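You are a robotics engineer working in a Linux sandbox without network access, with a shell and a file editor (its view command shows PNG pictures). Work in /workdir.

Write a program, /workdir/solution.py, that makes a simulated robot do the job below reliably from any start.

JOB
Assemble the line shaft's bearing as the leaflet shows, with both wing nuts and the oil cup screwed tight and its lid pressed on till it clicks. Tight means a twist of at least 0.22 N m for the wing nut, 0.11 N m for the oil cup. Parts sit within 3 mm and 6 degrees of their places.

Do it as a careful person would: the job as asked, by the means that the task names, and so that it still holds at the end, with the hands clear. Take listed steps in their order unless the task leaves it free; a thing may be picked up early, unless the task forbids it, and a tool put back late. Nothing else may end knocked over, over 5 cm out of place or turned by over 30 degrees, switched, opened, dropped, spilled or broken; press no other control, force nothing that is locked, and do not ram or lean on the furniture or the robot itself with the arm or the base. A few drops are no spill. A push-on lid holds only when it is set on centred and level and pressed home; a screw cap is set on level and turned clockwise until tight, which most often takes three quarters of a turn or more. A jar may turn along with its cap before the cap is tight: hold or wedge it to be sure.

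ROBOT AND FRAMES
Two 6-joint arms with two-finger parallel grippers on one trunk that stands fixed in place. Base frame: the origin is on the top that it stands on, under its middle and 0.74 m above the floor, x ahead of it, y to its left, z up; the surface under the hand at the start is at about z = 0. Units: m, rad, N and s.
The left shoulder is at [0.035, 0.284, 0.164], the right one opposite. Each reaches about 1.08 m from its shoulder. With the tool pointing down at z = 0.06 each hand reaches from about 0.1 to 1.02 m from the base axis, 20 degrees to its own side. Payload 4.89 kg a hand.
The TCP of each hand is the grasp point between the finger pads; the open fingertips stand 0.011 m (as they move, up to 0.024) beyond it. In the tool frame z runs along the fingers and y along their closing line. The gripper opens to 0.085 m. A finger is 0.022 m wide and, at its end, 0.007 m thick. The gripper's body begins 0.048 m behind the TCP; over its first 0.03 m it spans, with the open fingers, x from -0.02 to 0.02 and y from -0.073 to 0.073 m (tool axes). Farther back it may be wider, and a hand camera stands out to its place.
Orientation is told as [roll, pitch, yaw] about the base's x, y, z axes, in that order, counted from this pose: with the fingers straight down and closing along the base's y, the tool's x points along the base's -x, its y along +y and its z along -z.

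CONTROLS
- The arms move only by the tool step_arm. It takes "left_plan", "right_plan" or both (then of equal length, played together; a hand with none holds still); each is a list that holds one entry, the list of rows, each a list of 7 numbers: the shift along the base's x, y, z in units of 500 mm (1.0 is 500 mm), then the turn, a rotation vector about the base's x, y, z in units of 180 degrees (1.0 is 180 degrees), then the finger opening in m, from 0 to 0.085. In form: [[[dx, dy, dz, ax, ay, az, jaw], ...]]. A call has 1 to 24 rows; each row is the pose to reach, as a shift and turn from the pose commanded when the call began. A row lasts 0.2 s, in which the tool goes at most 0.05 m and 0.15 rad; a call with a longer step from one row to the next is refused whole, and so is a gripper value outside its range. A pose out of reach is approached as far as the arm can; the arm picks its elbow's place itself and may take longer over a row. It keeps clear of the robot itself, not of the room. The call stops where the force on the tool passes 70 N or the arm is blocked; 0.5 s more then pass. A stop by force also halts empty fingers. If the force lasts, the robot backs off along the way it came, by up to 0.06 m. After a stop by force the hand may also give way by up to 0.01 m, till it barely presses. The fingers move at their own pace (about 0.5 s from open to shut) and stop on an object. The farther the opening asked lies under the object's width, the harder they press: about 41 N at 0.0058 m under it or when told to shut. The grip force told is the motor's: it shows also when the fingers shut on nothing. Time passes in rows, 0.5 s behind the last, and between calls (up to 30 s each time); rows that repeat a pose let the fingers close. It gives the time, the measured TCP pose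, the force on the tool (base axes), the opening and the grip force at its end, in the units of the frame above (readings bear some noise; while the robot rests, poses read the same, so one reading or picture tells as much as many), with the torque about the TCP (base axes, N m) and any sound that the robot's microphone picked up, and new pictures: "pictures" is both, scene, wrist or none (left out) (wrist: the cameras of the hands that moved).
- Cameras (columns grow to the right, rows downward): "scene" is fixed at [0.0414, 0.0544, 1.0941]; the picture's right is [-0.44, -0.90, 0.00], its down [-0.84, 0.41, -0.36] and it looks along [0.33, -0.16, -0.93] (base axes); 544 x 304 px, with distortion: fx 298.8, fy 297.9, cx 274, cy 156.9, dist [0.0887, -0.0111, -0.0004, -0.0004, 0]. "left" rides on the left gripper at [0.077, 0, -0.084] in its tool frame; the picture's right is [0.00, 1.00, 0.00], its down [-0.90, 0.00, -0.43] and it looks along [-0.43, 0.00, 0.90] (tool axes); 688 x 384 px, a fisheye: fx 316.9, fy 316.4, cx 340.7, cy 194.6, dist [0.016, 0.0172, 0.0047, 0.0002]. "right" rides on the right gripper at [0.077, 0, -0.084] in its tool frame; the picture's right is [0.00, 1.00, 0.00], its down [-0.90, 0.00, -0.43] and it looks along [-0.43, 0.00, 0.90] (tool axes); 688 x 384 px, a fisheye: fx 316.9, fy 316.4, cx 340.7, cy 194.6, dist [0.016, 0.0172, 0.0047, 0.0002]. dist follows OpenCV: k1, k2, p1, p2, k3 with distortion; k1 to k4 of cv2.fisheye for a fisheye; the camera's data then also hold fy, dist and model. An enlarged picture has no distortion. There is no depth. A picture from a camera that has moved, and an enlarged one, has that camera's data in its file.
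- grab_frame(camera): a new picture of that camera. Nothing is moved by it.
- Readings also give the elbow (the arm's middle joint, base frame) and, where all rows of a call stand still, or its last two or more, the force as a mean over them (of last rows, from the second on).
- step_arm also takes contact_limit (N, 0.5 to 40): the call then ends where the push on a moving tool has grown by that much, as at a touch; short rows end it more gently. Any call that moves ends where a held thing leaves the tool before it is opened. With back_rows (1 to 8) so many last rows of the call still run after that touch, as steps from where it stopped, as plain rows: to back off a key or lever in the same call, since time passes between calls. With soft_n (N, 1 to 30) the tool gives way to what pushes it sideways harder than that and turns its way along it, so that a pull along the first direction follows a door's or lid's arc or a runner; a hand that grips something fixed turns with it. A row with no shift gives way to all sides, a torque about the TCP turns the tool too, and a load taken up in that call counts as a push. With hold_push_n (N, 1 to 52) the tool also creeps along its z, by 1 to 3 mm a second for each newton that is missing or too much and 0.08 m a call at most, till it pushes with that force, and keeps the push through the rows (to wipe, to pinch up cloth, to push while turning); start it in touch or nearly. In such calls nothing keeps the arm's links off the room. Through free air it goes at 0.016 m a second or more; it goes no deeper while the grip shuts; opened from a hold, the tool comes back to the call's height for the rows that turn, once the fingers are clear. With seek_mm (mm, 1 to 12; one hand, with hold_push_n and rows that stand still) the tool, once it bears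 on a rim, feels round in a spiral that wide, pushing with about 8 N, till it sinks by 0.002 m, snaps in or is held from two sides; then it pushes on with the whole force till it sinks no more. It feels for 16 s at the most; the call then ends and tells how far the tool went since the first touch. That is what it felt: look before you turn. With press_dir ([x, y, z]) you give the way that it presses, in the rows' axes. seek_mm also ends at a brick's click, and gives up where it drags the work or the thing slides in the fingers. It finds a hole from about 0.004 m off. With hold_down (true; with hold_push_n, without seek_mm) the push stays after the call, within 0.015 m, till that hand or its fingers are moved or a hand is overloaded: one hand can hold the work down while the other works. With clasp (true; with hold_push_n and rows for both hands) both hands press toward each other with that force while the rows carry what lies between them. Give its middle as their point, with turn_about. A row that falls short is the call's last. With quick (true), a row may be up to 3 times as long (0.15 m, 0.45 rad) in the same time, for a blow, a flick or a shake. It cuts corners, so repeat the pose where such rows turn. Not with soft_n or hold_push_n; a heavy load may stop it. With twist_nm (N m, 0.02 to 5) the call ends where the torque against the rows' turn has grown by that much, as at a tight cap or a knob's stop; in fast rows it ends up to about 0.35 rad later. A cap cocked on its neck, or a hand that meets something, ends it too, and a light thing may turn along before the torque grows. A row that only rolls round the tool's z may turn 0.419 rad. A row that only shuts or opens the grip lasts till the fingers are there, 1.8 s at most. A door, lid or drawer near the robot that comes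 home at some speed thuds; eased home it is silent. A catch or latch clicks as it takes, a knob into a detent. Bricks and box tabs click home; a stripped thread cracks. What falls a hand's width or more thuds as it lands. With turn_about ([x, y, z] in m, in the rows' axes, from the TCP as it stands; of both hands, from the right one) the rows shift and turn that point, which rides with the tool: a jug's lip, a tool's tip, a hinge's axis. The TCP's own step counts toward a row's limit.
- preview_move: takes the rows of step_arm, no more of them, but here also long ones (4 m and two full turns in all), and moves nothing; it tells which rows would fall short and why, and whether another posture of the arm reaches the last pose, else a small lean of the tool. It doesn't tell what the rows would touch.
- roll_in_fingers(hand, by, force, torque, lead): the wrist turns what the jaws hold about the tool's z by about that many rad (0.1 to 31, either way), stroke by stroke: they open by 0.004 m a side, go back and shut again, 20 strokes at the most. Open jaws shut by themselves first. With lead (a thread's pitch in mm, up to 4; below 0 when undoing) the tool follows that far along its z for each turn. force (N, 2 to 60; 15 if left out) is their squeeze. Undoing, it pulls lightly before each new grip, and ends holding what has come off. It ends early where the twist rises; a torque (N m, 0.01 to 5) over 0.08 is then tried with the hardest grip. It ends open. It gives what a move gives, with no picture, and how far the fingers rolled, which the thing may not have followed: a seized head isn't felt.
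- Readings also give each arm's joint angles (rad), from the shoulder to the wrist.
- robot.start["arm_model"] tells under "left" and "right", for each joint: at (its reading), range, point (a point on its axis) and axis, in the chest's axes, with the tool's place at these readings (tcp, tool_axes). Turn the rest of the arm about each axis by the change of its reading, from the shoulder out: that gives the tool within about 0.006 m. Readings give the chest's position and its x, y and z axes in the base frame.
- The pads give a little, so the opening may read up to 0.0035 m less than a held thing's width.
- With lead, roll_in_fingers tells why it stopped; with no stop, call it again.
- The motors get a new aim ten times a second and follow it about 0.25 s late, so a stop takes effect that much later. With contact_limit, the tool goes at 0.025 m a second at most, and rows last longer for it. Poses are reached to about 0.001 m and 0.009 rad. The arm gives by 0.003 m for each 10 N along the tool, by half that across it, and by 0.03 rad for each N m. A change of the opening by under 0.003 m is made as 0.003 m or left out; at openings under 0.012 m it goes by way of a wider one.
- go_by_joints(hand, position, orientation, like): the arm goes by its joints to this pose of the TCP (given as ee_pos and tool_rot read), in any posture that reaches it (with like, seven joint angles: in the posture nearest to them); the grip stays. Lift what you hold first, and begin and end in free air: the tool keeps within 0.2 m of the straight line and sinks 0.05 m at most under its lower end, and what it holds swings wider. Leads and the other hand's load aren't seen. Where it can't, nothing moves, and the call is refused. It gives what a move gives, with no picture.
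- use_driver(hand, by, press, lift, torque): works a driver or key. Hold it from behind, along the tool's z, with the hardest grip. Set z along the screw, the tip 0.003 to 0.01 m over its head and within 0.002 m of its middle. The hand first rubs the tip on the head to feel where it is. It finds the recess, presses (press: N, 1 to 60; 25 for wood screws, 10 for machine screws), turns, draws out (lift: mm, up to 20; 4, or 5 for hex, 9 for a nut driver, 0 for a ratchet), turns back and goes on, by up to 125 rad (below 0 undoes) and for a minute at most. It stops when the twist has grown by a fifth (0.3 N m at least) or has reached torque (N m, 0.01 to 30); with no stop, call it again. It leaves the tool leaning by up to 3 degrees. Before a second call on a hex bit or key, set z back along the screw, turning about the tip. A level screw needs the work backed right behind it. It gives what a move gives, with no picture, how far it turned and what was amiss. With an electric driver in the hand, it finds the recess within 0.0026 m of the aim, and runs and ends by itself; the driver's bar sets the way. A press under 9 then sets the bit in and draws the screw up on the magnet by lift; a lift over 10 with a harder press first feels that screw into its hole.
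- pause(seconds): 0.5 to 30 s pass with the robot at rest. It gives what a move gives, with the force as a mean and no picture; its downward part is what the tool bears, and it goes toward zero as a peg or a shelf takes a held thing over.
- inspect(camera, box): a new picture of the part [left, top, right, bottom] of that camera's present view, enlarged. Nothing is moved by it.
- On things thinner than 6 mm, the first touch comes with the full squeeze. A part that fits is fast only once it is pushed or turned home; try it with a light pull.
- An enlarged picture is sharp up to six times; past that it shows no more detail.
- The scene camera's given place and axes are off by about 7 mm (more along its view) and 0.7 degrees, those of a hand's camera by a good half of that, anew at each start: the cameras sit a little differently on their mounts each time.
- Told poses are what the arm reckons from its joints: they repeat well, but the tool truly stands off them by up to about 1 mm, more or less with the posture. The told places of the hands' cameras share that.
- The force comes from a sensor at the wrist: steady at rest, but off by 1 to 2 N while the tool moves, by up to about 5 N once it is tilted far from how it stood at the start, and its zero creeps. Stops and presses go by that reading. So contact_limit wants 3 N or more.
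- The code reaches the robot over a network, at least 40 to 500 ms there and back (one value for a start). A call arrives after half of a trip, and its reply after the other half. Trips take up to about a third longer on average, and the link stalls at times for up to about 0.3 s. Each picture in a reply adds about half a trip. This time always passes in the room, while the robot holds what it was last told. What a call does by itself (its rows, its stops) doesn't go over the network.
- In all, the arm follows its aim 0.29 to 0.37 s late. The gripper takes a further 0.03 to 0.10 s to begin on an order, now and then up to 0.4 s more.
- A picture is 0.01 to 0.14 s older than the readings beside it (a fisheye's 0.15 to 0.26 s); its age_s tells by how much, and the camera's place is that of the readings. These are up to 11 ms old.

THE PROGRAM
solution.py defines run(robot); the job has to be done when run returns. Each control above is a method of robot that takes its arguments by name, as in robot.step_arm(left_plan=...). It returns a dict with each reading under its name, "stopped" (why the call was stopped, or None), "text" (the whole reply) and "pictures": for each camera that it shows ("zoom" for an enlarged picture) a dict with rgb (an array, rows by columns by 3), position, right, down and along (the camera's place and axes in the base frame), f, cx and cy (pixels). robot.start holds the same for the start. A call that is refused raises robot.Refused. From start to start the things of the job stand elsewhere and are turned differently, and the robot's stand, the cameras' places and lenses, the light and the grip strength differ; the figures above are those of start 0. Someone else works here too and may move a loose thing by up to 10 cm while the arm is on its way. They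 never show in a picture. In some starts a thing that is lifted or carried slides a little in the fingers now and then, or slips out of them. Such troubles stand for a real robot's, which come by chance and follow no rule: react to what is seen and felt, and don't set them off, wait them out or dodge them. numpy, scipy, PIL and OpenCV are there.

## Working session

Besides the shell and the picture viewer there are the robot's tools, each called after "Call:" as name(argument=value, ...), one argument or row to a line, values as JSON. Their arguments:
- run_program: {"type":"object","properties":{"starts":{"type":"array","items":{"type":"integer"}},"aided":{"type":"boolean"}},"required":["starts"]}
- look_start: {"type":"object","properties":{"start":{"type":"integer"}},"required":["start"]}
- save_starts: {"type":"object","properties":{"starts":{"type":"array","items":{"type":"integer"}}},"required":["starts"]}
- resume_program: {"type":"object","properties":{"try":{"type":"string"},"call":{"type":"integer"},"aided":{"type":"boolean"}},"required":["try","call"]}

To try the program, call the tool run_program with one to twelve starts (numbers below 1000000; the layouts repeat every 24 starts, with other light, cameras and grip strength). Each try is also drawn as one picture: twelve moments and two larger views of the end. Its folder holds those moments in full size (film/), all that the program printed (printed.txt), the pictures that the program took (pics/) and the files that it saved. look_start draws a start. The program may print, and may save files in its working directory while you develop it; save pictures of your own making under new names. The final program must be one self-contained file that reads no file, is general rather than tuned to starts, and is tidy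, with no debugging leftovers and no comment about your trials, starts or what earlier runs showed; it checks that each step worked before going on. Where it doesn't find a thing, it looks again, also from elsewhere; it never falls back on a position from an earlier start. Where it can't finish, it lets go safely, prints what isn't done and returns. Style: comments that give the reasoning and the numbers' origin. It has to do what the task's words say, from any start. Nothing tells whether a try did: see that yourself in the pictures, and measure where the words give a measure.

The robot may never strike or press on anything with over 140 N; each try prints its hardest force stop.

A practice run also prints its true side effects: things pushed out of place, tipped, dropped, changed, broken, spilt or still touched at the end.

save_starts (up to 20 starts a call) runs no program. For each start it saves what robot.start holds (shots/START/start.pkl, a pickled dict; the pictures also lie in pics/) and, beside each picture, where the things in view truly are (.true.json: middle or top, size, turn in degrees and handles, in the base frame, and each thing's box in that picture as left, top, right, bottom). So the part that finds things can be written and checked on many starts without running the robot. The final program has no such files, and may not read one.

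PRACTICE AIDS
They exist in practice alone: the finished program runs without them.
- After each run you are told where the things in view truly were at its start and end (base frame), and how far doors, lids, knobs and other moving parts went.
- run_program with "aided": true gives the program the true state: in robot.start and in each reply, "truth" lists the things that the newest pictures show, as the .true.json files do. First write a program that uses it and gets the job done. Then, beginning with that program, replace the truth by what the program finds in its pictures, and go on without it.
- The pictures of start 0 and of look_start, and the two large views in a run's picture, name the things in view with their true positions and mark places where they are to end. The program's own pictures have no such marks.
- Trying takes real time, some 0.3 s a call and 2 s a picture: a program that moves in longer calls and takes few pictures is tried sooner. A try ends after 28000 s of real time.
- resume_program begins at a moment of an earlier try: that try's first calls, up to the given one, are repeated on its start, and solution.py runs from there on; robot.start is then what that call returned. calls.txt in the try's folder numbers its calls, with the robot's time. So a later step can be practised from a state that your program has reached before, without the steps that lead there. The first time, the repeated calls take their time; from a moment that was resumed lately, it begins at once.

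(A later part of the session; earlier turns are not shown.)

```bash
cd /workdir && cat dev/p7_*.py
```

```text
# ----------------------------------------------------------- choosing a grasp

def stretch(a, b):
    """Points on a line in a part's x-z plane, in mm."""
    return np.linspace((a[0], 0, a[1]), (b[0], 0, b[1]), 9) * MM


def cross_patch(half, low, high):
    return np.vstack([stretch((-half, (low + high) / 2), (half, (low + high) / 2)), stretch((0, low), (0, high))])


# Where the pads can take each part: the directions of closing (degrees round its z axis from
# its y axis), the width there in mm, and the patch that should lie between the pads.
PINCHES = {
    'brass': [([0], 51.8, cross_patch(7, -23, -14)), ([90], 38, cross_patch(8, -7, -1))],
    'shaft': [([0], 25, stretch((0, -9), (0, 9)))],
    'spacer': [([0], 26, stretch((0, 1), (0, 11)))],
    'yoke': [(range(0, 180, 45), 27, stretch((0, 24), (0, 38))), ([0], 39.4, cross_patch(9, 10, 20))],
    'nut': [([0], 18.5, stretch((0, 3), (0, 11))), ([90], 43.8, stretch((0, 12.5), (0, 21)))],
    'cup': [(range(0, 60, 15), 29.8, stretch((0, 19), (0, 37)))],
    'lid': [([0], 14, stretch((0, 13), (0, 20))), ([0], 32, stretch((0, 6.5), (0, 8.5)))],
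}
PAD_HALF = 0.011
PARTING = 0.07  # how far a hand stands back from a part in the other hand


class Grasps:
    """The ways to hold a kind of part. tools[twin, way, variant] is the tool's pose in the
    part's frame: a way is a pinch and a slant of the fingers, and its variants differ in
    where on the pads the part lies."""

    def __init__(self, kind):
        shape = shapes()[kind]
        beyond, aside = (a.ravel() * MM for a in np.meshgrid(np.arange(0, 12.1, 1.5), [0, -4, 4, -7, 7]))
        tools, widths, costs, axial = [], [], [], []
        for directions, width, patch in PINCHES[kind]:
            width, middle = width * MM, patch.mean(0)
            for direction, slant in itertools.product(np.radians(directions), circle(24)):
                facing = spin(direction * Z) @ shift(middle) @ spin(slant * Y) @ pose(DOWN)
                T = facing @ shift(np.c_[aside, 0 * aside, beyond - fingertip(width)])
                on_pad = apply(inv(T) @ spin(direction * Z), patch)
                inside = np.minimum(fingertip(width) - on_pad[..., 2], PAD_HALF + MM - np.abs(on_pad[..., 0]))
                cover = np.clip((inside - MM) / (3 * MM), 0, 1).mean(1)
                # Only the pads may touch the part, and only where they are meant to.
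                skin = apply(inv(T), shape.skin)
                free = ((gripper_distance(width, skin, skip=4).min(1) > 2 * MM)
                        & (shape.distance(apply(T, pad_points(width, 7))).min(1) > -1.1 * MM)
                        & (shape.distance(apply(T, pad_points(width + 2 * RELEASE, 7))).min(1) > 1.5 * MM))
                cost = np.where(free & (cover > 0.35), 2 * (1 - cover) + 30 * np.abs(aside) + 10 * beyond, np.inf)
                if np.isfinite(cost).any():
                    tools.append(T), widths.append(width), costs.append(cost)
                    axial.append((slant == 0) & (aside == 0) & (width == PINCHES[kind][0][1] * MM))
        self.tools = shape.twins()[:, None, None] @ np.array(tools)
        self.width, self.cost, self.axial = np.array(widths), np.array(costs), np.array(axial)


grasps = functools.cache(Grasps)


@functools.cache
def pad_points(jaw, across=3):
    """Points on the ends of the two pads."""
    x, y, z = np.meshgrid(np.linspace(-PAD_HALF, PAD_HALF, across), [0, 0.007], np.linspace(0, 0.02, across))
    one = np.c_[x.ravel(), y.ravel() + jaw / 2, fingertip(jaw) - z.ravel()]
    return np.vstack([one, one * (1, -1, 1)])


def hand_gap(tool, jaw, things):
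    """The least distance of the hand from the table and the things."""
    least = distance_from(things, apply(tool, gripper_points(jaw)), 0.01).min()
    for thing in things:
        if thing.distance(tool[:3, 3]) < 0.15:
            least = min(least, gripper_distance(jaw, apply(inv(tool) @ thing.T, thing.shape.skin)).min())
    return least


def tightness(room):
    """The cost of passing so close to something. The arm's own error is about 1 mm."""
    return np.where(room > 0.4 * MM, np.maximum(0, 1 - room / (4 * MM)) ** 2, np.inf)


def rate_roughly(arm, kind, T, things, spare):
    """The cost of every grasp on a part at this pose, by reach, slant and room for the pads."""
    table = grasps(kind)
    tools = T @ table.tools
    tilt = angle(tools[:, :, 0, :3, 2], -Z)
    cost = np.where((tilt < 1.25)[..., None], table.cost + 1.2 * tilt[..., None] ** 2, np.inf)
    q = arm.solve(tools[:, :, 0])
    with np.errstate(invalid='ignore'):
        body = np.nan_to_num(arm.self_clearance(arm.spheres(q)[1]), nan=-1)
    cost += np.where(body > -0.01, 40 * np.maximum(0, 0.025 - body), np.inf)[..., None]
    for width in set(table.width):
        k = np.isfinite(cost) & (table.width == width)[:, None]
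        if k.any():
            points = np.vstack([pad_points(width), pad_points(width + 2 * spare)])
            cost[k] += tightness(distance_from(things, apply(tools[k], points), 0.005).min(1))
    return cost


def rate_closely(arm, tool, width, spare, things, part):
    """The cost of coming in along the fingers with so much spare opening a side, and shutting."""
    way = np.array([back(tool, by) for by in (0, 0.012, 0.025, STAND_OFF)])
    q = arm.solve(way)
    if np.isnan(q).any() or arm.shunned(q).any():
        return np.inf
    body, links, _ = arm.clearances(q, things, arm.other.solve(arm.other.rest))
    if body.min() < -0.01 or links.min() < 0.008:
        return np.inf
    jaw = min(WIDE, width + 2 * spare)
    room = min([hand_gap(tool, width, things)] + [hand_gap(T, jaw, things + [part] * bool(part)) for T in way])
    return float(tightness(room)) + 40 * max(0, 0.025 - body.min())


Pick = collections.namedtuple('Pick', 'cost arm grasp width spare')


def best_ways(cost, count):
    """Indices of the cheapest grasps, one variant of each way."""
    variant, least = cost.argmin(-1), cost.min(-1)
    order = np.argsort(least, axis=None)[:count]
    return [(t, w, variant[t, w]) for t, w in zip(*np.unravel_index(order, least.shape)) if np.isfinite(least[t, w])]


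def shunning(tools, failed):
    """The cost of coming as a try did that failed."""
    return sum(1.5 * np.exp(-np.square(tools - tool)[..., :3, :3].sum((-1, -2)) / 0.3) for tool in failed)


def checked(arm, part, things, candidates):
    """Those of the candidates (cost, grasp, width) that the whole arm has room for, one by one."""
    for cost, grasp, width in candidates:
        extra, spare = min((rate_closely(arm, part.T @ grasp, width, s, things, part), s) for s in SPARES)
        if np.isfinite(extra):
            yield Pick(cost + extra, arm, grasp, width, spare)


def picks(arm, part, things, failed, later):
    """The ways for an arm to pick a part up, roughly the best first; 'later' is what each will
    cost afterwards."""
    table = grasps(part.kind)
    cost = rate_roughly(arm, part.kind, part.T, things, SPARES[1]) + later
    cost += shunning(part.T @ table.tools, failed)
    return checked(arm, part, things, [(cost[k], table.tools[k], table.width[k[1]])
                                       for k in best_ways(cost, 150)])


def rough_picks(arm, part, things, failed):
    """Any pinches that will lift a part out of a tight spot, worked out from its shape: the
    pads must meet it at two opposite places that lie well within their faces."""
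    points = apply(part.T, part.shape.points[::1 + len(part.shape.points) // 900]) - part.middle
    downs = [np.sin(s) * heading(a) - np.cos(s) * Z for s in (0, 0.25, 0.5) for a in circle(8 if s else 1)]
    aside, deep = (a.reshape(-1, 1) * MM for a in np.meshgrid(np.arange(-12, 13, 3), np.arange(4, 24)))
    found = []
    for T in frame(heading(circle(24))[:, None], downs, part.middle).reshape(-1, 4, 4):
        x, y, z = (points @ T[:3, :3]).T
        tip = z.min() + deep
        within = np.minimum(PAD_HALF - np.abs(x - aside), tip - z)
        spots, reach, inset = [], [], []
        for side in (-y, y):
            out = np.where(within > 0, side, -1)
            touching = out > out.max(1, keepdims=True) - 0.4 * MM
            spots.append(touching @ np.c_[x, z] / touching.sum(1, keepdims=True))
            reach.append(out.max(1))
            inset.append(np.where(touching, within, 0).max(1))
        width, inset = np.round(sum(reach), 3), np.minimum(*inset)
        skew = np.linalg.norm(spots[0] - spots[1], axis=1) / np.maximum(width, MM)
        good = (inset > 1.5 * MM) & (skew < 0.3) & (width > 0.004) & (width < 0.07)
        cost = 4 * skew + 20 * np.abs(sum(spots)[:, 0]) + 2 * tightness(inset) + angle(T[:3, 2], -Z) ** 2
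        for k in np.flatnonzero(good)[np.argsort(cost[good])]:
            tool = T @ shift([aside[k, 0], (reach[1][k] - reach[0][k]) / 2, tip[k, 0] - fingertip(width[k])])
            pads = np.vstack([pad_points(width[k]), pad_points(width[k] + 2 * SPARES[1])])
            extra = tightness(distance_from(things, apply(tool, pads), 0.005).min())
            if np.isfinite(extra):
                found.append((cost[k] + extra + shunning(tool, failed), inv(part.T) @ tool, width[k]))
                break
    return sorted(itertools.islice(checked(arm, part, things, sorted(found, key=first)[:100]), 5), key=first)


def hands_apart(giver, taker):
    """The least gap between two hands on one part, while one comes in and the other leaves."""
    least = np.inf
    for a, b in ((giver, taker), (taker, giver)):
        points = np.vstack([gripper_points(a.width + 2 * SPARES[1]) - by * Z for by in (0, 0.02)]
                           + [gripper_points(a.width)])
        least = min(least, gripper_distance(b.width, apply(inv(b.grasp) @ a.grasp, points[::2])).min())
    return least


def meeting(giver, taker, part, things):
    """The cost of the best pose in the air for a part to change hands in, and that pose. It is
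    kept low, near and over a free spot, in case the part falls."""
    line = unit(giver.grasp[:3, 2] - taker.grasp[:3, 2])
    own = frame(taker.grasp[:3, 0] + 0.1 * taker.grasp[:3, 1], line, part.shape.middle)
    towards = -np.sign(giver.arm.base[1])
    lines = unit([(x, towards, z) for x in (-0.6, 0, 0.6) for z in (-0.4, 0, 0.4)])
    places = np.array(list(itertools.product((0.28, 0.36, 0.44), (-0.2, -0.1, 0, 0.1, 0.2), (0.14, 0.19, 0.26))))
    poses = shift(places)[:, None, None] @ frame(X, lines)[:, None] @ spin(circle(12)[:, None] * Z) @ inv(own)
    poses = poses.reshape(-1, 4, 4)
    q = [pick.arm.solve(back(poses @ pick.grasp, by)) for pick in (giver, taker) for by in (0, PARTING)]
    valid = ~np.isnan(q).any((0, 2))
    poses, q = poses[valid], np.array(q)[:, valid]
    middles = apply(poses, part.shape.middle)
    cost = (4 * middles[:, 2] + np.linalg.norm(middles - part.middle, axis=1)
            + 0.5 * (distance_from(things, middles * (1, 1, 0) + 0.04 * Z) < 0.03)
            + sum(0.5 * (a[:, 4] - np.pi / 2) ** 2 + 0.05 * np.abs(a[:, 5]) for a in q[::2]))
    order = np.argsort(cost)[:900]
    for batch in np.array_split(order, len(order) // 30 + 1):
        good = np.ones(len(batch), bool)
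        for pick, postures in zip((giver, giver, taker, taker), q[:, batch]):
            if good.any():
                body, links, hand = pick.arm.clearances(postures[good], things, pick.arm.other.solve(pick.arm.other.rest))
                good[good] = (body > 0.02) & (links > 0.035) & (hand > 0.035)
        a, b = (pick.arm.spheres(postures[batch])[1] for pick, postures in zip((giver, taker), q[::2]))
        apart = np.linalg.norm(a[:, :, None] - b[:, None], axis=-1) - Arm.RADII[:, None] - Arm.RADII
        apart[:, 36:, 36:] = np.inf  # the hands themselves are checked by their boxes
        for k in batch[good & (apart.min((1, 2)) > 0.04)]:
            return cost[k], poses[k]
    return np.inf, None
```

```bash
cd /workdir && sed -n 1,400p dev/p8_*.py
```

```text
# ------------------------------------------------------------------ the steps

class Step:
    """One part and where it goes: on which step's part, and at which pose (mm) in its frame.
    It comes straight down from 'hover' above that, and the first grip ends 'short' of it."""

    def __init__(self, name, kind, on, place, hover, attitude=np.eye(3), short=0):
        self.name, self.kind, self.on = name, kind, on
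        self.place = pose(attitude, np.array(place) * MM)
        self.hover, self.short = hover * MM, short * MM
        self.part, self.done = None, False

    @property
    def target(self):
        return self.on.part.T @ self.place

    def above(self, height):
        return shift(height * Z) @ self.target

    def misfit(self, part):
        """How far a part is beside and above the place, and how far it is turned out of it."""
        off = part.middle - apply(self.target, part.shape.middle)
        if self.kind in TIGHT:  # a screwed part may end at any turn
            turned = angle(part.T[:3, 2], Z)
        else:
            turned = min(gap(part.T, T)[1] for T in self.target @ part.shape.twins(120))
        return np.linalg.norm(off[:2]), off[2], turned

    def begun(self, part):
        """Whether a part sits on the place, even if it is not yet screwed or pressed home."""
        beside, above, turned = self.misfit(part)
        return beside < 0.003 and -0.003 < above < self.short + 0.003 and turned < np.radians(8)

    def home(self, part):
        """Within the task's 3 mm and 6 degrees, less a margin for what the cameras may miss."""
        beside, above, turned = self.misfit(part)
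        return np.hypot(beside, above) < 0.0024 and turned < np.radians(5)


def leaflet_steps():
    """The pedestal and the leaflet's steps, in its order. The heights are those of the stacked
    parts; nuts, cup and lid stop short where their thread or rim first touches."""
    base = Step('pedestal', 'pedestal', None, (0, 0, 0), 0)
    yoke = Step('yoke', 'yoke', base, (0, 0, 77.4), 29)
    cup = Step('oil cup', 'cup', yoke, (0, 0, 33.4), 10, short=4.2)
    studs = (('first', -60), ('second', 60))
    return base, [
        Step('lower half brass', 'brass', base, (0, 0, 65.2), 25),
        # The fingers must reach past the shaft's middle, which will lie level with the
        # brass's top. So it is let go just above its groove.
        Step('shaft', 'shaft', base, (0, 0, 64.8), 22, turn(np.pi / 2 * X), short=4.5),
        Step('upper half brass', 'brass', base, (0, 0, 65.5), 22, DOWN),
        *[Step(f'{nth} spacer', 'spacer', base, (x, 0, 66), 40) for nth, x in studs],
        yoke,
        *[Step(f'{nth} wing nut', 'nut', base, (x, 0, 89.8), 16, short=9.3) for nth, x in studs],
        cup,
        Step('lid', 'lid', cup, (0, 0, 32.5), 11, short=3.2)]


TIGHT = {'nut': 0.22, 'cup': 0.11}  # N m, from the task


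# ------------------------------------------------------------------- looking

FLAT = (1e-3, 1e-3, 0.2, 0.03, 0.03, 3e-4)  # the leeway of what stands flat on the table,
STEADY = (1e-3, 1e-3, 0.01, 0.002, 0.002, 3e-4)  # of that once it has been measured,
SEATED = (0.01, 0.01, 0.02, 0.0015, 0.0015, 0.001)  # and of a mounted part
# A thing that is where it is believed to be matches by 0.65 to 0.95, a wrong one by about 0.3.
CLEAR, FAIR = 0.52, 0.42
LEDGES = (0.024, 0.036, 0.046, 0.066, 0.078, 0.094, 0.113, 0.145)  # where a fallen part may rest on the assembly


class Lookout:
    """Knows where things are, and keeps that up to date."""

    def __init__(self, robot):
        self.things, self.phantoms = [], []
        self.arms = left, right = [Arm(robot, name, self.things) for name in ('left', 'right')]
        left.other, right.other = right, left
        self.base, self.steps = leaflet_steps()
        self.surveys, self.stale = 0, True

    def others(self, thing):
        return [t for t in self.things if t is not thing]

    def assembly(self):
        return [s.part for s in (self.base, *self.steps) if s.part]

    def loose(self, kind):
        return [t for t in self.things if t.kind == kind and t not in self.assembly()]

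    def missing(self):
        """The kinds of part that are still needed and not found."""
        needed = collections.Counter(s.kind for s in self.steps)
        return list((needed - collections.Counter(t.kind for t in self.things)).elements())

    def nearest_arm(self, thing):
        return min(self.arms, key=lambda a: np.linalg.norm(a.base - thing.middle))

    def ride_along(self):
        """What is mounted goes where the pedestal goes."""
        for step in self.steps:
            if step.done:
                twins = spin(circle(120)[:, None] * Z) if step.kind in TIGHT else step.part.shape.twins(60)
                step.part.T = min(step.target @ twins, key=lambda T: gap(T, step.part.T)[1])

    def confirm(self, kind, T, view, reach, others):
        """How well a thing still shows where it is believed to be."""
        check = Thing(kind, T, (0.02, 0.02, 0.02, reach, reach, MM))
        fit([check], [view], reach * np.array([2, 1.5, 1, 1]), others)
        return check.match

    def aim_camera(self, arm, eye, at, yaw, half):
        arm.jaw = WIDE
        arm.travel(frame(heading(np.array(yaw)), at - eye, eye) @ inv(LENS))
        arm.pause(SETTLE)
        return arm.picture(at, half)

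    def overview(self, arm, stations):
        """Wide pictures from above everything on the table. The stations (eye, middle of the
        picture, yaw) are given for the left arm. Each new survey looks from somewhere else."""
        views, mirror = [], np.array([1, -arm.side, 1])
        aside = 0.05 * heading(np.array(2.1 * self.surveys)) * bool(self.surveys)
        arm.other.park()
        for eye, at, yaw in stations:
            with contextlib.suppress(Trouble):
                views.append(self.aim_camera(arm, (np.r_[eye, 0.42] + aside) * mirror,
                                             (np.r_[at, 0] + aside) * mirror, -arm.side * yaw, 1.0))
        return views

    def place_standing(self, kind, views, around, span):
        """Find a large thing that stands flat on the table, and enter it."""
        known = [t for t in self.things if t.kind == kind]
        poses = search(kind, views, np.array(around), span, floor=0, count=4) + [t.T for t in known]
        found = [Thing(kind, shift(-T[2, 3] * Z) @ T, FLAT) for T in poses]
        for thing in found:
            riders = [Thing(t.kind, thing.T @ inv(known[0].T) @ t.T)
                      for t in self.assembly()[1:] if kind == 'pedestal']
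            # The cameras may sit some millimetres off their given places.
            fit([thing], views, np.array([20, 16, 12, 10, 8, 6, 4, 3, 3]) * MM, riders, wobble=3 * MM)
        best = max(found, key=lambda t: t.match)
        if best.match < CLEAR:
            raise Trouble(f'the {kind} is not found')
        if not known:
            self.things.append(best)
            return best
        known[0].T = min(best.T @ best.shape.twins(), key=lambda T: gap(T, known[0].T)[1])
        known[0].leeway = FLAT
        return known[0]

    def measure_pedestal(self, views):
        """Fit the pedestal closely and, while it is bare, the cameras' true mounts with it."""
        pedestal, bare = self.base.part, len(self.assembly()) == 1
        mounts = [arm.mount for arm in self.arms]
        fit([pedestal], views, np.array([12, 10, 8, 6, 5, 4, 3, 3, 2, 2, 1.5, 1.5, 1.2, 1.2, 1.2]) * MM,
            self.assembly(), calibrate=bare)
        self.ride_along()
        if (len({v.arm for v in views}) < 2 or min(
                self.confirm('pedestal', pedestal.T, v, 1.5 * MM, self.assembly()[1:]) for v in views) < CLEAR):
            for arm, mount in zip(self.arms, mounts):
                arm.mount = mount
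            raise Trouble('the pictures of the pedestal do not agree')

    def find_parts(self, views, floors, low, high):
        """Enter those of the missing parts that the views show in a rectangle."""
        feet = [(arm.base[:2], 0.085) for arm in self.arms] + [((0, 0), 0.11)]
        places = [clue for floor in floors for clue in clues(views, self.things, floor, low, high)
                  if all(np.linalg.norm(clue[0][:2] - at) > radius for at, radius in feet)]
        self.things += identify(views, self.things, self.missing(), places, self.phantoms)

    def survey(self):
        """Find everything on the table."""
        wide, near = [], []
        try:
            for arm in self.arms:
                views = self.overview(arm, [((0.28, 0.40), (0.30, 0.38), 0), ((0.40, 0.30), (0.33, 0.31), -1.57),
                                            ((0.34, 0.04), (0.31, 0.06), -2.4), ((0.22, 0.12), (0.36, 0.12), 0.3)])
                if not wide:
                    self.base.part = self.place_standing('pedestal', views[-2:], (0.3, 0), 0.22)
                    self.ride_along()
                    self.place_standing('leaflet', views, (0.56, 0), 0.24)
                self.place_standing(arm.name + ' board', views, (0.3, -0.28 * arm.side), 0.2)
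                middle = self.base.part.middle
                for sight, yaw in (((0.5, 0, -1), 0), ((0, 0, -1), 1.4), ((0, -0.8, -1), -1.57)):
                    eye = middle - 0.28 * unit(sight) * (1, -arm.side, 1)
                    with contextlib.suppress(Trouble):
                        near.append(self.aim_camera(arm, eye, middle, -arm.side * yaw, 0.135))
                wide += views
        finally:
            self.surveys += 1
        self.measure_pedestal(near)
        standing = [t for t in self.things if t.kind not in MADE_OF]
        fit([t for t in standing if t is not self.base.part], wide, np.array([10, 8, 6, 4, 3, 3]) * MM)
        for thing in standing:
            thing.leeway = STEADY
        self.things[:] = standing + self.assembly()[1:]
        self.find_parts(wide, [0.005], (0, -0.66), (0.7, 0.66))
        # What is still missing may have fallen on the pedestal, or rolled away.
        if self.missing():
            middle = self.base.part.middle[:2]
            self.find_parts(near, (0.005, *LEDGES), middle - 0.15, middle + 0.15)
        for arm in self.arms:
            if self.missing():
                far = self.overview(arm, [((0.5, 0.42), (0.62, 0.4), 0), ((0.6, 0.34), (0.62, 0.42), 1.0),
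                                          ((0.32, 0.46), (0.12, 0.5), -1.57), ((0.3, 0.1), (0.08, 0.14), -2.4)])
                self.find_parts(wide + far, [0.005], (-0.1, -0.72), (0.9, 0.72))
        self.stale = False

    def glance(self, arm):
        """Make sure that the tall things, which the arms steer round, still stand where they did."""
        arm.other.park()
        pedestal, leaflet = self.base.part, self.loose('leaflet')[0]
        # The fingers fill the picture's far part, so it is aimed just past the leaflet's foot.
        at = apply(leaflet.T, -0.085 * X)
        view = self.aim_camera(arm, np.array([at[0] - 0.15, at[1] - 0.03 * arm.side, 0.48]), at, 0.0, 1.0)
        self.stale = (self.confirm('pedestal', pedestal.T, view, 3 * MM, self.assembly()[1:]) < CLEAR
                      or self.confirm('leaflet corners', leaflet.T, view, 4 * MM, self.assembly()) < CLEAR)

    def two_looks(self, arm, point, half, slants):
        """Close pictures from two sides."""
        arm.other.park()
        arm.jaw = WIDE
        view = arm.look(point, half, slants=slants)
        return [view, arm.look(point, half, slants=slants, cost=lambda tools: 10.0 * (
            angle(apply(tools, LENS[:3, 3]) - point, view.eye - point) < 0.5))]

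    def examine(self, part):
        """Measure closely how a loose part lies. One that isn't there is struck off."""
        middle, others = part.middle, self.others(part)
        floor = max(0.005, apply(part.T, part.shape.skin)[:, 2].min())
        self.things.remove(part)
        self.stale = True
        views = self.two_looks(self.nearest_arm(part), middle, part.shape.radius + 0.03, (0, 0.3, 0.55))
        for span in (0.014, 0.035):
            seen = locate(part.kind, views, middle, span, others, floor)
            if seen.match > CLEAR and not any(overlap(seen, t) for t in others):
                part.T, part.leeway, self.stale = seen.T, seen.leeway, False
                self.things.append(part)
                # Where a board's edge runs matters to a millimetre if the fingers pass by it.
                beside = [t for t in others if 'board' in t.kind and t.distance(part.middle) < 0.04]
                fit([part, *beside], views, np.array([3, 2, 1.5, 1.2, 1, 1]) * MM, self.things)
                return views
        self.phantoms.append(part)
        raise Trouble(f'the {part.kind} is not where it was')

    def gauge(self, arm, views, mate=None):
        """Measure how the part lies in the hand, where it may have turned or slid; and from the
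        same pictures where its mate is."""
        part, tried = arm.held, []
        arm.check_load()
        pad = shift((fingertip(arm.span) - 0.006) * Z)
        moves = [np.eye(4)] + [move(by * sign) for move, by in (
            (spin, 0.15 * Y), (shift, 0.004 * Z), (shift, 0.005 * X), (spin, 0.25 * Z), (spin, 0.35 * Y),
            (shift, 0.008 * Z)) for sign in (1, -1)]
        for move in moves:
            tried.append(Thing(part.kind, arm.tool @ pad @ move @ inv(pad) @ arm.grip))
            fit(tried[-1:], views, np.array([4, 3, 2.5, 2, 1.5, 1.2]) * MM, self.others(part))
            if tried[-1].match > 0.7:
                break
        part.T = max(tried, key=lambda t: t.match).T
        fit([part] + [mate] * bool(mate), views, np.array([3, 2.5, 2, 1.5, 1.2, 0.9, 0.9]) * MM, self.things)
        if mate and mate.match < FAIR:
            self.stale = True
            raise Trouble(f'the {mate.kind} is not where it was')
        if part.match < FAIR:
            raise Trouble(f'the {part.kind} is not seen in the hand')
        arm.grip = inv(arm.tool) @ part.T

    def inspect(self, arm, step):
        """Measure how the step's part sits on its mate. One that is not on its place at all
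        counts as loose again."""
        part, mate = step.part, step.on.part
        place = apply(step.target, part.shape.middle)
        views = self.two_looks(arm, place, max(part.shape.radius + 0.02, 0.05), (0.55, 0.8))
        turns = circle(24)[:24 // part.shape.fold] if step.kind in TIGHT else [0]
        twin = min(part.shape.twins(), key=lambda T: gap(step.target @ T, part.T)[1])
        tried = [Thing(step.kind, step.above(up) @ twin @ spin(a * Z))
                 for up in np.arange(0, step.short + 0.0051, 0.005) for a in turns]
        for thing in tried:
            fit([thing], views, np.array([5, 4, 3, 2, 1.5, 1.2]) * MM, self.others(part))
        best = max(tried, key=lambda t: t.match)
        part.T, part.leeway = best.T, best.leeway
        fit([part, mate], views, np.array([2.5, 2, 1.5, 1.2, 1, 1]) * MM, self.things)
        if mate.match < FAIR:
            self.stale = True
            raise Trouble(f'the {mate.kind} is not where it was')
        if part.match < FAIR or not step.begun(part):
            step.part = None
            raise Trouble(f'the {step.name} is not on its place')


# ------------------------------------------------------------------- handling

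FIRM = 0.014  # asked for so much less than a thing's width, the jaws give their full force
FORK = 0.024  # the opening at which the fingers straddle a nut's hub
SLACK = 0.7  # how far they then turn before their edges meet its wings
SWEEP = np.pi + SLACK + 0.4  # the wrist's turn for one stroke and for tightening at its end


class Handler(Lookout):
    """Picks parts up, passes them from hand to hand and puts them down."""

    def __init__(self, robot):
        super().__init__(robot)
        self.tried = []  # the tool's poses in this step's earlier picks

    def wound_up(self, arm, tool, axis, things):
        """The cost of the best roll about a screw's axis to begin strokes from, and the tool there."""
        tools = screwed(tool, axis, circle(32))
        q = arm.solve(tools)
        valid = ~np.isnan(q).any(1) & ~arm.shunned(q)
        room = np.full(32, -1.0)
        body, links, _ = arm.clearances(q[valid], things, arm.other.solve(arm.other.rest))
        room[valid] = np.minimum(body, links - 0.01)
        strokes = (np.arange(32)[:, None] + np.arange(int(SWEEP / circle(32)[1]) + 2)) % 32
        rolls, room = q[strokes, 5], room[strokes].min(1)
        cost = 40 * np.maximum(0, 0.03 - room) + 0.1 * np.abs(rolls).max(1)
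        cost = np.where((room > 0) & (np.abs(np.diff(rolls)) < 1).all(1), cost, np.inf)
        return cost.min(), tools[cost.argmin()]

    def placing(self, arm, step, part, grip, width):
        """The cost of the best tool pose that sets the part, held so, in its place; and that pose."""
        ghost, things = Thing(step.kind, step.above(step.short)), self.others(part)
        tools = ghost.T @ part.shape.twins() @ inv(grip)
        if step.kind in TIGHT:
            ways = [self.wound_up(arm, tools[0], ghost.T[:3, 3], things)]
        else:
            # The camera should face away from the other arm, which watches from the far side.
            ways = zip(0.1 * np.abs(arm.solve(tools)[:, 5]) + 0.4 * (1 + arm.side * tools[:, 1, 0]), tools)
        found = [(np.inf, None)]
        for cost, tool in sorted((way for way in ways if way[0] < np.inf), key=first):
            ghost.T = tool @ grip
            cost += rate_closely(arm, tool, width, RELEASE, things, ghost)
            if cost < np.inf and not np.isnan(arm.solve(shift((step.hover + 0.05) * Z) @ tool)).any():
                found.append((cost, tool))
            if len(found) > 3:
                break
        return min(found, key=first)

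    def plan(self, step, part):
        """The pick and, if the part has to change hands, the second grasp and where; or None."""
        table, things, plans, later = grasps(step.kind), self.others(part), [], {}
        for arm in self.arms:
            cost = rate_roughly(arm, step.kind, step.above(step.short), things, RELEASE).min(0)
            # What is turned or pressed home has to be held along its axis.
            later[arm] = np.where(table.axial | (step.kind not in (*TIGHT, 'lid')), cost, np.inf)
            far = 3 * np.linalg.norm(arm.base - part.middle)
            direct = ((pick.cost + far + self.placing(arm, step, part, inv(pick.grasp), pick.width)[0], pick, None, None)
                      for pick in picks(arm, part, things, self.tried, later[arm] - np.minimum(table.cost, 9)))
            plans += itertools.islice((plan for plan in direct if plan[0] < np.inf), 5)
        # No hand-over is cheaper than this, so a direct plan below it ends the search.
        if min(map(first, plans), default=np.inf) > 6.5:
            near = self.nearest_arm(part)
            plans += (self.plan_passes(near, step, part, later[near.other])
                      or self.plan_passes(near.other, step, part, later[near]))
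        best = min(plans, key=first, default=[np.inf])
        return best[1:] if best[0] < np.inf else None

    def plan_passes(self, arm, step, part, later):
        """Plans in which this arm picks the part up and the other mounts it."""
        table, things = grasps(step.kind), self.others(part)
        takers = []
        for _, w, v in best_ways(later[None], 5):
            cost = later[w, v] + self.placing(arm.other, step, part, inv(table.tools[0, w, v]), table.width[w])[0]
            takers += [Pick(cost, arm.other, T, table.width[w], SPARES[1])
                       for T in table.tools[:, w, v] if cost < np.inf]
        if not takers:
            return []

        def crowding(spread):
            """The hands need a right angle between them, and are best at about 125 degrees."""
            return np.where(spread > 1.4, 0.5 * (spread - 2.2) ** 2, np.inf)

        spreads = angle(table.tools[:, :, :1, None, :3, 2], np.array([t.grasp[:3, 2] for t in takers]))
        pairs, plans = [], []
        for giver in itertools.islice(picks(arm, part, things, self.tried, crowding(spreads).min(-1)), 16):
            for taker in takers:
                cost = giver.cost + taker.cost + crowding(angle(giver.grasp[:3, 2], taker.grasp[:3, 2]))
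                if cost < np.inf and (room := hands_apart(giver, taker)) > 1.5 * MM:
                    pairs.append((cost + tightness(room), giver, taker))
        for cost, giver, taker in sorted(pairs, key=first)[:12]:
            extra, where = meeting(giver, taker, part, things)
            if where is not None:
                plans.append((cost + extra + 2, giver, taker, where))
            if len(plans) == 3:
                break
        return plans

    def take(self, pick, part, tool):
        """Come in along the fingers, feeling for anything in the way, and shut them on the part."""
        arm = pick.arm
        arm.set_jaw(pick.width + 2 * pick.spare)
        arm.arrive(back(tool, 0.025))
        left = arm.feel_to(tool, 0.003)
        if left > 0.002:
            arm.withdraw()
            raise Trouble(f'the fingers met something on the way to the {part.kind}')
        if left > 0.1 * MM:  # they touch the table, and reach further as they shut
```

```bash
cd /workdir && sed -n 401,800p dev/p8_*.py; cat dev/p9_*.py
```

```text
            arm.line(back(arm.aim, 0.7 * MM))
        arm.set_jaw(pick.width - FIRM)
        arm.pause(0.5)
        # The pads' give takes up to 3.5 mm off the reading.
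        if not -0.0045 < arm.width - pick.width < 0.003 or arm.width < 0.002:
            arm.set_jaw(max(arm.width, pick.width) + 2 * pick.spare)
            arm.withdraw()
            raise Trouble(f'the fingers did not shut on the {part.kind} as they should')
        arm.held, arm.grip, arm.span = part, inv(pick.grasp), pick.width

    def pick_up(self, pick, part, views):
        arm, before = pick.arm, part.T
        arm.other.park()
        self.tried.append(part.T @ pick.grasp)
        arm.jaw = WIDE
        arm.travel(back(part.T @ pick.grasp, STAND_OFF))
        arm.pause(SETTLE)
        # A last look, in case it was moved meanwhile.
        view = arm.picture(part.middle, part.shape.radius + 0.015)
        if self.confirm(part.kind, part.T, view, MM, self.others(part)) < FAIR:
            raise Trouble(f'the {part.kind} has moved')
        fit([part], views + [view], [1.5 * MM, 1.2 * MM, MM], self.others(part))
        self.take(pick, part, shift(part.middle - apply(before, part.shape.middle)) @ before @ pick.grasp)
        # The heaviest part, the shaft, weighs 5 N.
        left = arm.feel_to(shift(0.04 * Z) @ arm.aim, 0.005, 14)
        arm.check_load()
        if left > 0.03:
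            arm.let_go()
            raise Trouble(f'the {part.kind} is held fast')

    def hand_over(self, giver, taker, where):
        """Pass the part on. Both cameras measure it from afar, and again from close by."""
        a, b, part = giver.arm, taker.arm, giver.arm.held
        a.travel(where @ giver.grasp)
        b.jaw = WIDE
        b.travel(back(where @ taker.grasp, PARTING))
        for away in (PARTING, 0.03):
            b.line(back(part.T @ taker.grasp, away), 0.01)
            b.pause(SETTLE)
            self.gauge(a, [arm.picture(part.middle, part.shape.radius + 0.015) for arm in (a, b)])
            if hands_apart(giver._replace(grasp=inv(a.grip)), taker) < 0:
                b.withdraw()
                raise Trouble(f'the {part.kind} has slid in the fingers')
            if away == PARTING:
                a.carry(where @ inv(a.grip))
                b.set_jaw(taker.width + 2 * SPARES[0])
        self.take(taker, part, part.T @ taker.grasp)
        a.let_go(SPARES[0], PARTING)

    def put_down(self, arm):
        """Lay what the hand holds on a free, flat spot."""
        part, things = arm.held, self.others(arm.held)
        arm.other.park()
        spots = np.array(list(itertools.product(
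            np.arange(0.2, 0.5, 0.02), -arm.side * np.arange(0, 0.43, 0.02), (0, 0.01))))
        disc = np.concatenate([r * heading(circle(24)) for r in np.arange(0, part.shape.radius + 0.03, 0.008)])
        uneven = np.abs(distance_from(things, spots[:, None] + disc + 0.006 * Z) - 0.006) > 0.002
        spots = spots[np.argsort(5 * uneven.mean(1) + uneven.any(1)
                                 + np.linalg.norm(spots - (0.36, -0.25 * arm.side, 0), axis=1))]
        attitudes = [arm.aim[:3, :3]] * bool(angle(arm.aim[:3, 2], -Z) < 1.0) + [DOWN]
        for R, spot, yaw in itertools.product(attitudes, spots[:30], (0, 0.8, -0.8, 1.6, -1.6, 2.4, -2.4, 3.1)):
            tool = pose(turn(yaw * Z) @ R)
            low = apply(tool, np.vstack([apply(arm.grip, part.shape.skin), pad_points(arm.span)]))[:, 2].min()
            tool[:3, 3] = spot - np.r_[apply(tool @ arm.grip, part.shape.middle)[:2], low]
            if rate_closely(arm, shift(0.003 * Z) @ tool, arm.span, SPARES[0], things, None) < 0.5:
                arm.travel(shift(0.03 * Z) @ tool)
                arm.line(shift(-0.002 * Z) @ tool, 0.003, contact_limit=5)
                arm.let_go(SPARES[0])
                return
        raise Trouble(f'there is no free spot for the {part.kind}')

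    def fetch(self, step, part, views):
        """Bring the part into a hand, held so that it can be mounted. Gives that arm."""
        plan = self.plan(step, part)
        if not plan:
            near = self.nearest_arm(part)
            for pick in (rough_picks(near, part, self.others(part), self.tried)
                         or rough_picks(near.other, part, self.others(part), self.tried))[:1]:
                self.pick_up(pick, part, views)
                self.put_down(pick.arm)
            raise Trouble(f'the {part.kind} lay where it could not be taken for mounting')
        pick, taker, where = plan
        self.pick_up(pick, part, views)
        if taker:
            self.hand_over(pick, taker, where)
        return (taker or pick).arm


# ------------------------------------------------------------------- mounting

PITCH = 1.5 * MM  # of the studs and the cup, from the turns that they take to go down
ATTEMPTS = 14  # for each step


class Fitter(Handler):
    """Mounts the parts."""

    def watch(self, arm, point, half):
        """A picture by the other arm, from the side that the working hand's camera can't see."""
        part, own = arm.held, unit(apply(arm.tool, LENS[:3, 3]) - point)
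        skin = apply(part.T, part.shape.skin[::4])

        def cost(tools):
            eyes = apply(tools, LENS[:3, 3])
            hidden = [hands_hide([(arm.tool, arm.width)], eye, skin).mean() for eye in eyes]
            return 1.5 * np.abs(unit(eyes - point) @ own) + 2 * np.array(hidden)

        arm.other.jaw = WIDE
        return arm.other.look(point, half, 0.25, (0.8, 1.0, 1.2), cost)

    def line_up(self, arm, step):
        """Hold the part just over its place. Each camera sees part and place in one picture,
        so the arms' own errors drop out."""
        part = arm.held
        tool = self.placing(arm, step, part, arm.grip, arm.span)[1]
        if tool is None:
            raise Trouble(f'the {step.name} can not be set in as it is held')
        twin = inv(step.above(step.short)) @ tool @ arm.grip
        # The first look is from above the whole assembly, in case that was moved meanwhile.
        top = max(apply(t.T, t.shape.skin)[:, 2].max() for t in self.assembly())
        height = max(step.hover, top - apply(step.target, part.shape.skin)[:, 2].min()) + 0.008
        arm.other.park()
        arm.travel(step.above(height) @ twin @ inv(arm.grip))
        for n in range(4):
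            place = apply(step.target, part.shape.middle)
            point = (part.middle + place) / 2
            half = max(part.shape.radius + 0.015, 0.04) + np.linalg.norm(point - place)
            if n:
                arm.pause(SETTLE)
            views = [arm.other.picture(point, half) if n else self.watch(arm, point, half),
                     arm.picture(point, half)]
            self.gauge(arm, views, step.on.part)
            if step.on is self.base:
                self.ride_along()
            tool = step.above(step.hover) @ twin @ inv(arm.grip)
            if np.isnan(arm.solve(tool)).any() or hand_gap(tool, arm.span, self.others(part)) < 0:
                raise Trouble(f'the {part.kind} has slid in the fingers')
            off, tilt = gap(part.T, tool @ arm.grip)
            # The aim is moved by what is missing, as the arm stands a little off its aim.
            arm.carry(tool @ inv(arm.tool) @ arm.aim, 0.01)
            if off < MM and tilt < 0.025:
                return

    def lower(self, arm, step):
        """Take the part straight down to where the first grip ends, feeling round if it
        catches on a rim. Gives how far above that it stays."""
        part = arm.held

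        def above():
            arm.check_load()
            return step.misfit(part)[1] - step.short

        arm.feel_to(shift(-(above() + 1.5 * MM) * Z) @ arm.aim, 0.002)
        if above() > 2 * MM:
            arm.follow([arm.aim] * 5, hold_push_n=8, seek_mm=3, press_dir=[0, 0, -1])
        return above()

    def set_in(self, arm, step):
        """Mount a part that only has to be laid in its place."""
        # Guided by seat or stud, it may sink the last millimetres by itself.
        if self.lower(arm, step) > 0.005:
            arm.carry(shift(step.hover * Z) @ arm.aim, 0.005)
            raise Trouble(f'the {step.name} does not go in')
        step.part = arm.held
        arm.let_go()

    def stroke(self, arm, axis, by, twist, step):
        """Turn clockwise along the thread, in rows of 'step'. Gives whether the twist rose."""
        reply = arm.follow(screwed(arm.aim, axis, by * shares(by / step), PITCH), twist_nm=twist)
        return 'torque' in reply['stopped']

    def start_thread(self, arm, step):
        """Set a screwed part on, give it half a turn and try it with a light pull."""
        part = arm.held
        self.lower(arm, step)
        arm.other.park()
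        arm.line(shift(-0.7 * MM * Z) @ arm.aim)  # about 2 N on the thread
        self.stroke(arm, part.T[:3, 3], np.pi, TIGHT[step.kind], 0.2)
        arm.check_load()
        seated, aim = part.T, arm.aim
        arm.line(shift(0.006 * Z) @ arm.aim, 0.001, contact_limit=4)
        if part.T[2, 3] > seated[2, 3] + 0.003:
            arm.carry(shift(step.hover * Z) @ arm.aim, 0.005)
            raise Trouble(f'the thread of the {step.name} does not take')
        arm.line(aim)
        step.part = part
        arm.let_go()

    def tighten(self, arm, axis, zero, goal):
        """Turn on in small steps till the twist, read at rest, passes the goal. Gives the
        highest reading."""
        highest = 0.0
        for _ in range(20):
            arm.follow([screwed(arm.aim, axis, 0.025)] * 4)
            highest = max(highest, arm.torque[2] - zero)
            if highest > goal:
                break
        return highest

    def over_screw(self, arm, step, reach):
        """Bring the hand over a screwed part. Gives the point on its axis, and the tool's pose
        at the start of a stroke once the part is home, with the fingertips 'reach' above its foot."""
        axis = np.r_[step.part.T[:2, 3], step.target[2, 3]]
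        cost, start = self.wound_up(arm, pose(DOWN, axis + (reach + fingertip(arm.jaw)) * Z), axis,
                                    self.things)
        if cost == np.inf:
            raise Trouble(f'the wrist has no room to turn the {step.name}')
        arm.other.park()
        arm.travel(shift((step.short + 0.03) * Z) @ start)
        return axis, start

    def swing_back(self, arm, T, lead=0.0):
        """Roll the wrist back to a pose, or to 'lead' clockwise of it, and settle there."""
        by = arm.rolled(T) - lead
        T = screwed(T, T[:3, 3], lead)
        arm.follow(screwed(T, T[:3, 3], by * np.r_[1, 1 - shares(abs(by) / 0.35)]))
        arm.arrive(T)

    def screw_nut(self, arm, step):
        """Run a wing nut down and tighten it. The pads would slip on it, so the fingers stay
        open round its hub and push the wings like a fork, half a turn at a stroke."""
        nut, lift = step.part, shift(0.024 * Z)
        arm.jaw = FORK
        # The fingertips reach to 6 mm above the nut's foot; its wings are 25 mm high.
        axis, start = self.over_screw(arm, step, 0.006)
        height = max(0.0, step.misfit(nut)[1])
        wings = np.arctan2(start[1, 0], start[0, 0]) - np.arctan2(nut.T[1, 0], nut.T[0, 0])
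        for _ in range(int(2 * step.short / PITCH) + 10):
            # The fork comes down where the wings are, or up to 0.3 rad ahead of them.
            lead = max(0.0, (wings + 0.3) % np.pi - 0.3)
            down = screwed(shift(height * Z) @ start, axis, lead)
            self.swing_back(arm, lift @ shift(height * Z) @ start, lead)
            if arm.feel_to(down, 0.004, 5) > 0.004:  # it came down on them
                arm.line(lift @ down)
                wings += 0.8
                continue
            zero, twist = arm.torque[2], 0.0
            # A stop takes effect late, so the last strokes are slow.
            if self.stroke(arm, axis, np.pi + SLACK - lead, 0.15, 0.15 if height > 0.0025 else 0.06):
                # Twice the asked twist covers the sensor's noise.
                twist = self.tighten(arm, axis, zero, 2 * TIGHT['nut'])
            wings = arm.rolled(start) - SLACK
            height = max(0.0, height - max(0.0, wings - lead) * PITCH / (2 * np.pi))
            arm.line(screwed(arm.aim, axis, -0.3))
            arm.line(lift @ arm.aim)
            if twist > 2 * TIGHT['nut']:
                return
        raise Trouble(f'the {step.name} does not get tight')

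    def screw_cup(self, arm, step):
        """Screw the oil cup in by its wall, half a turn at a grip."""
        width = 0.03
        arm.jaw = width + 2 * SPARES[0]
        axis, start = self.over_screw(arm, step, 0.021)
        height, twist = max(0.0, step.misfit(step.part)[1]), 0.0
        if arm.feel_to(shift(height * Z) @ start, 0.004, 5) > 0.003:
            arm.withdraw()
            raise Trouble('the fingers do not pass the oil cup')
        for _ in range(int(2 * step.short / PITCH) + 8):
            self.swing_back(arm, shift(height * Z) @ start)
            arm.pause(0.5)
            zero, before, twist = arm.torque[2], twist, 0.0
            arm.set_jaw(width - FIRM)
            if arm.width < width - 0.005:
                break
            if self.stroke(arm, axis, np.pi, 0.08, 0.15 if height > 0.0015 else 0.08):
                twist = self.tighten(arm, axis, zero, 2 * TIGHT['cup'])
            height = max(0.0, height - arm.rolled(start) * PITCH / (2 * np.pi))
            arm.set_jaw(width + 2 * SPARES[0])
            # A weak grip may slip short of twice the asked twist; then two grips have to agree.
            if twist > 2 * TIGHT['cup'] or min(twist, before) > 1.5 * TIGHT['cup']:
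                arm.withdraw()
                return
        arm.set_jaw(width + 2 * SPARES[0])
        arm.withdraw()
        raise Trouble('the oil cup does not get tight')

    def press_lid(self, arm, step):
        """Press the lid on with the shut fingertips on its knob, harder each time, till it clicks."""
        arm.jaw = 0.0
        knob = np.r_[step.part.T[:2, 3], step.target[2, 3] + 0.023 + fingertip(0)]
        tool = screwed(self.wound_up(arm, pose(DOWN, knob), knob, self.things)[1], knob, SWEEP / 2)
        arm.other.park()
        arm.travel(shift(0.025 * Z) @ tool)
        arm.arrive(shift((step.short + 0.008) * Z) @ tool)
        arm.line(tool, 0.002, contact_limit=5)
        for push in (18, 28, 38):
            arm.follow([arm.aim] * 10, hold_push_n=push)
            if self.clicked():
                break
        arm.withdraw()
        if not self.clicked():
            raise Trouble('the lid does not click')

    def clicked(self):
        return any(word in sound for arm in self.arms for sound in arm.heard for word in ('click', 'snap'))

    def put_on(self, step, afresh):
        """Find a part for the step and set it on its place. One that lies there already is
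        left there, unless it is to be set on afresh. Gives the arm that is to go on with it."""
        if self.loose(step.kind) and not self.stale:
            self.glance(self.nearest_arm(self.loose(step.kind)[0]))
        if self.stale or not self.loose(step.kind):
            self.survey()
        if not self.loose(step.kind):
            raise Trouble(f'no {step.kind} is found')
        # First comes one that has fallen on the assembly, then the one that needs least turning over.
        part = min(self.loose(step.kind), key=lambda t: angle(t.T[:3, 2], step.target[:3, 2])
                   * (not t.shape.flips) - 4 * (self.base.part.distance(t.middle) < 0.015 + t.shape.radius / 2))
        views = self.examine(part)
        if step.begun(part) and not afresh:
            step.part = part
            return self.handiest(step)
        arm = self.fetch(step, part, views)
        self.line_up(arm, step)
        for each in self.arms:
            each.heard.clear()
        (self.start_thread if step.kind in TIGHT else self.set_in)(arm, step)
        return arm

    def handiest(self, step):
        """The arm that has most room to work on the step's place from above."""
        axis = step.target[:3, 3]
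        return min(self.arms, key=lambda arm: self.wound_up(arm, pose(DOWN, axis + 0.04 * Z), axis, self.things)[0])

    def mount(self, step):
        """Do a step, or go on with one that was begun, and see that it is done."""
        afresh = False
        if step.part:
            if self.stale:
                self.survey()
            arm = self.handiest(step)
            self.inspect(arm, step)
            screwed_down = step.kind in TIGHT and step.misfit(step.part)[1] < step.short - PITCH
            if not (screwed_down or step.home(step.part)):
                step.part, afresh = None, True
        if not step.part:
            arm = self.put_on(step, afresh)
        finish = {'nut': self.screw_nut, 'cup': self.screw_cup, 'lid': self.press_lid}.get(step.kind)
        if finish:
            finish(arm, step)
        self.inspect(arm, step)
        if not step.home(step.part):
            raise Trouble(f'the {step.name} does not sit right')
        step.part.leeway, step.done = SEATED, True
        self.ride_along()

    def empty_hands(self):
        for arm in self.arms:
            with contextlib.suppress(Trouble):
                arm.check_load()
            if arm.held:
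                self.put_down(arm)

    def do(self, step):
        """Try a step till it is done, each time from what is seen anew."""
        self.tried = []
        for _ in range(ATTEMPTS):
            try:
                self.empty_hands()
                self.mount(step)
                return
            except Trouble as trouble:
                print(f'{step.name}: {trouble}')

    def assemble(self):
        for arm in self.arms:
            # Before anything is known, the hands rise above the leaflet's 0.27 m and draw back.
            x, y, z = arm.tool[:3, 3]
            arm.line(pose(DOWN, (min(x, 0.45), y, max(z, 0.34))))
        for step in self.steps:
            self.do(step)
            if not step.done:
                break

    def stand_clear(self):
        """End with both hands empty and away from the work."""
        with contextlib.suppress(Trouble):
            self.empty_hands()
        for arm in self.arms:
            with contextlib.suppress(Trouble):
                if arm.held:  # there was no way to a free spot, so it is set down where it is
                    arm.line(shift(-arm.tool[2, 3] * Z) @ arm.aim, 0.005, contact_limit=5)
                    arm.let_go()
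                arm.jaw = WIDE
                arm.park()


def run(robot):
    fitter = Fitter(robot)
    fitter.assemble()
    fitter.stand_clear()
    undone = [step.name for step in fitter.steps if not step.done]
    print('Not done: ' + ', '.join(undone) if undone else 'The bearing is assembled.')
```

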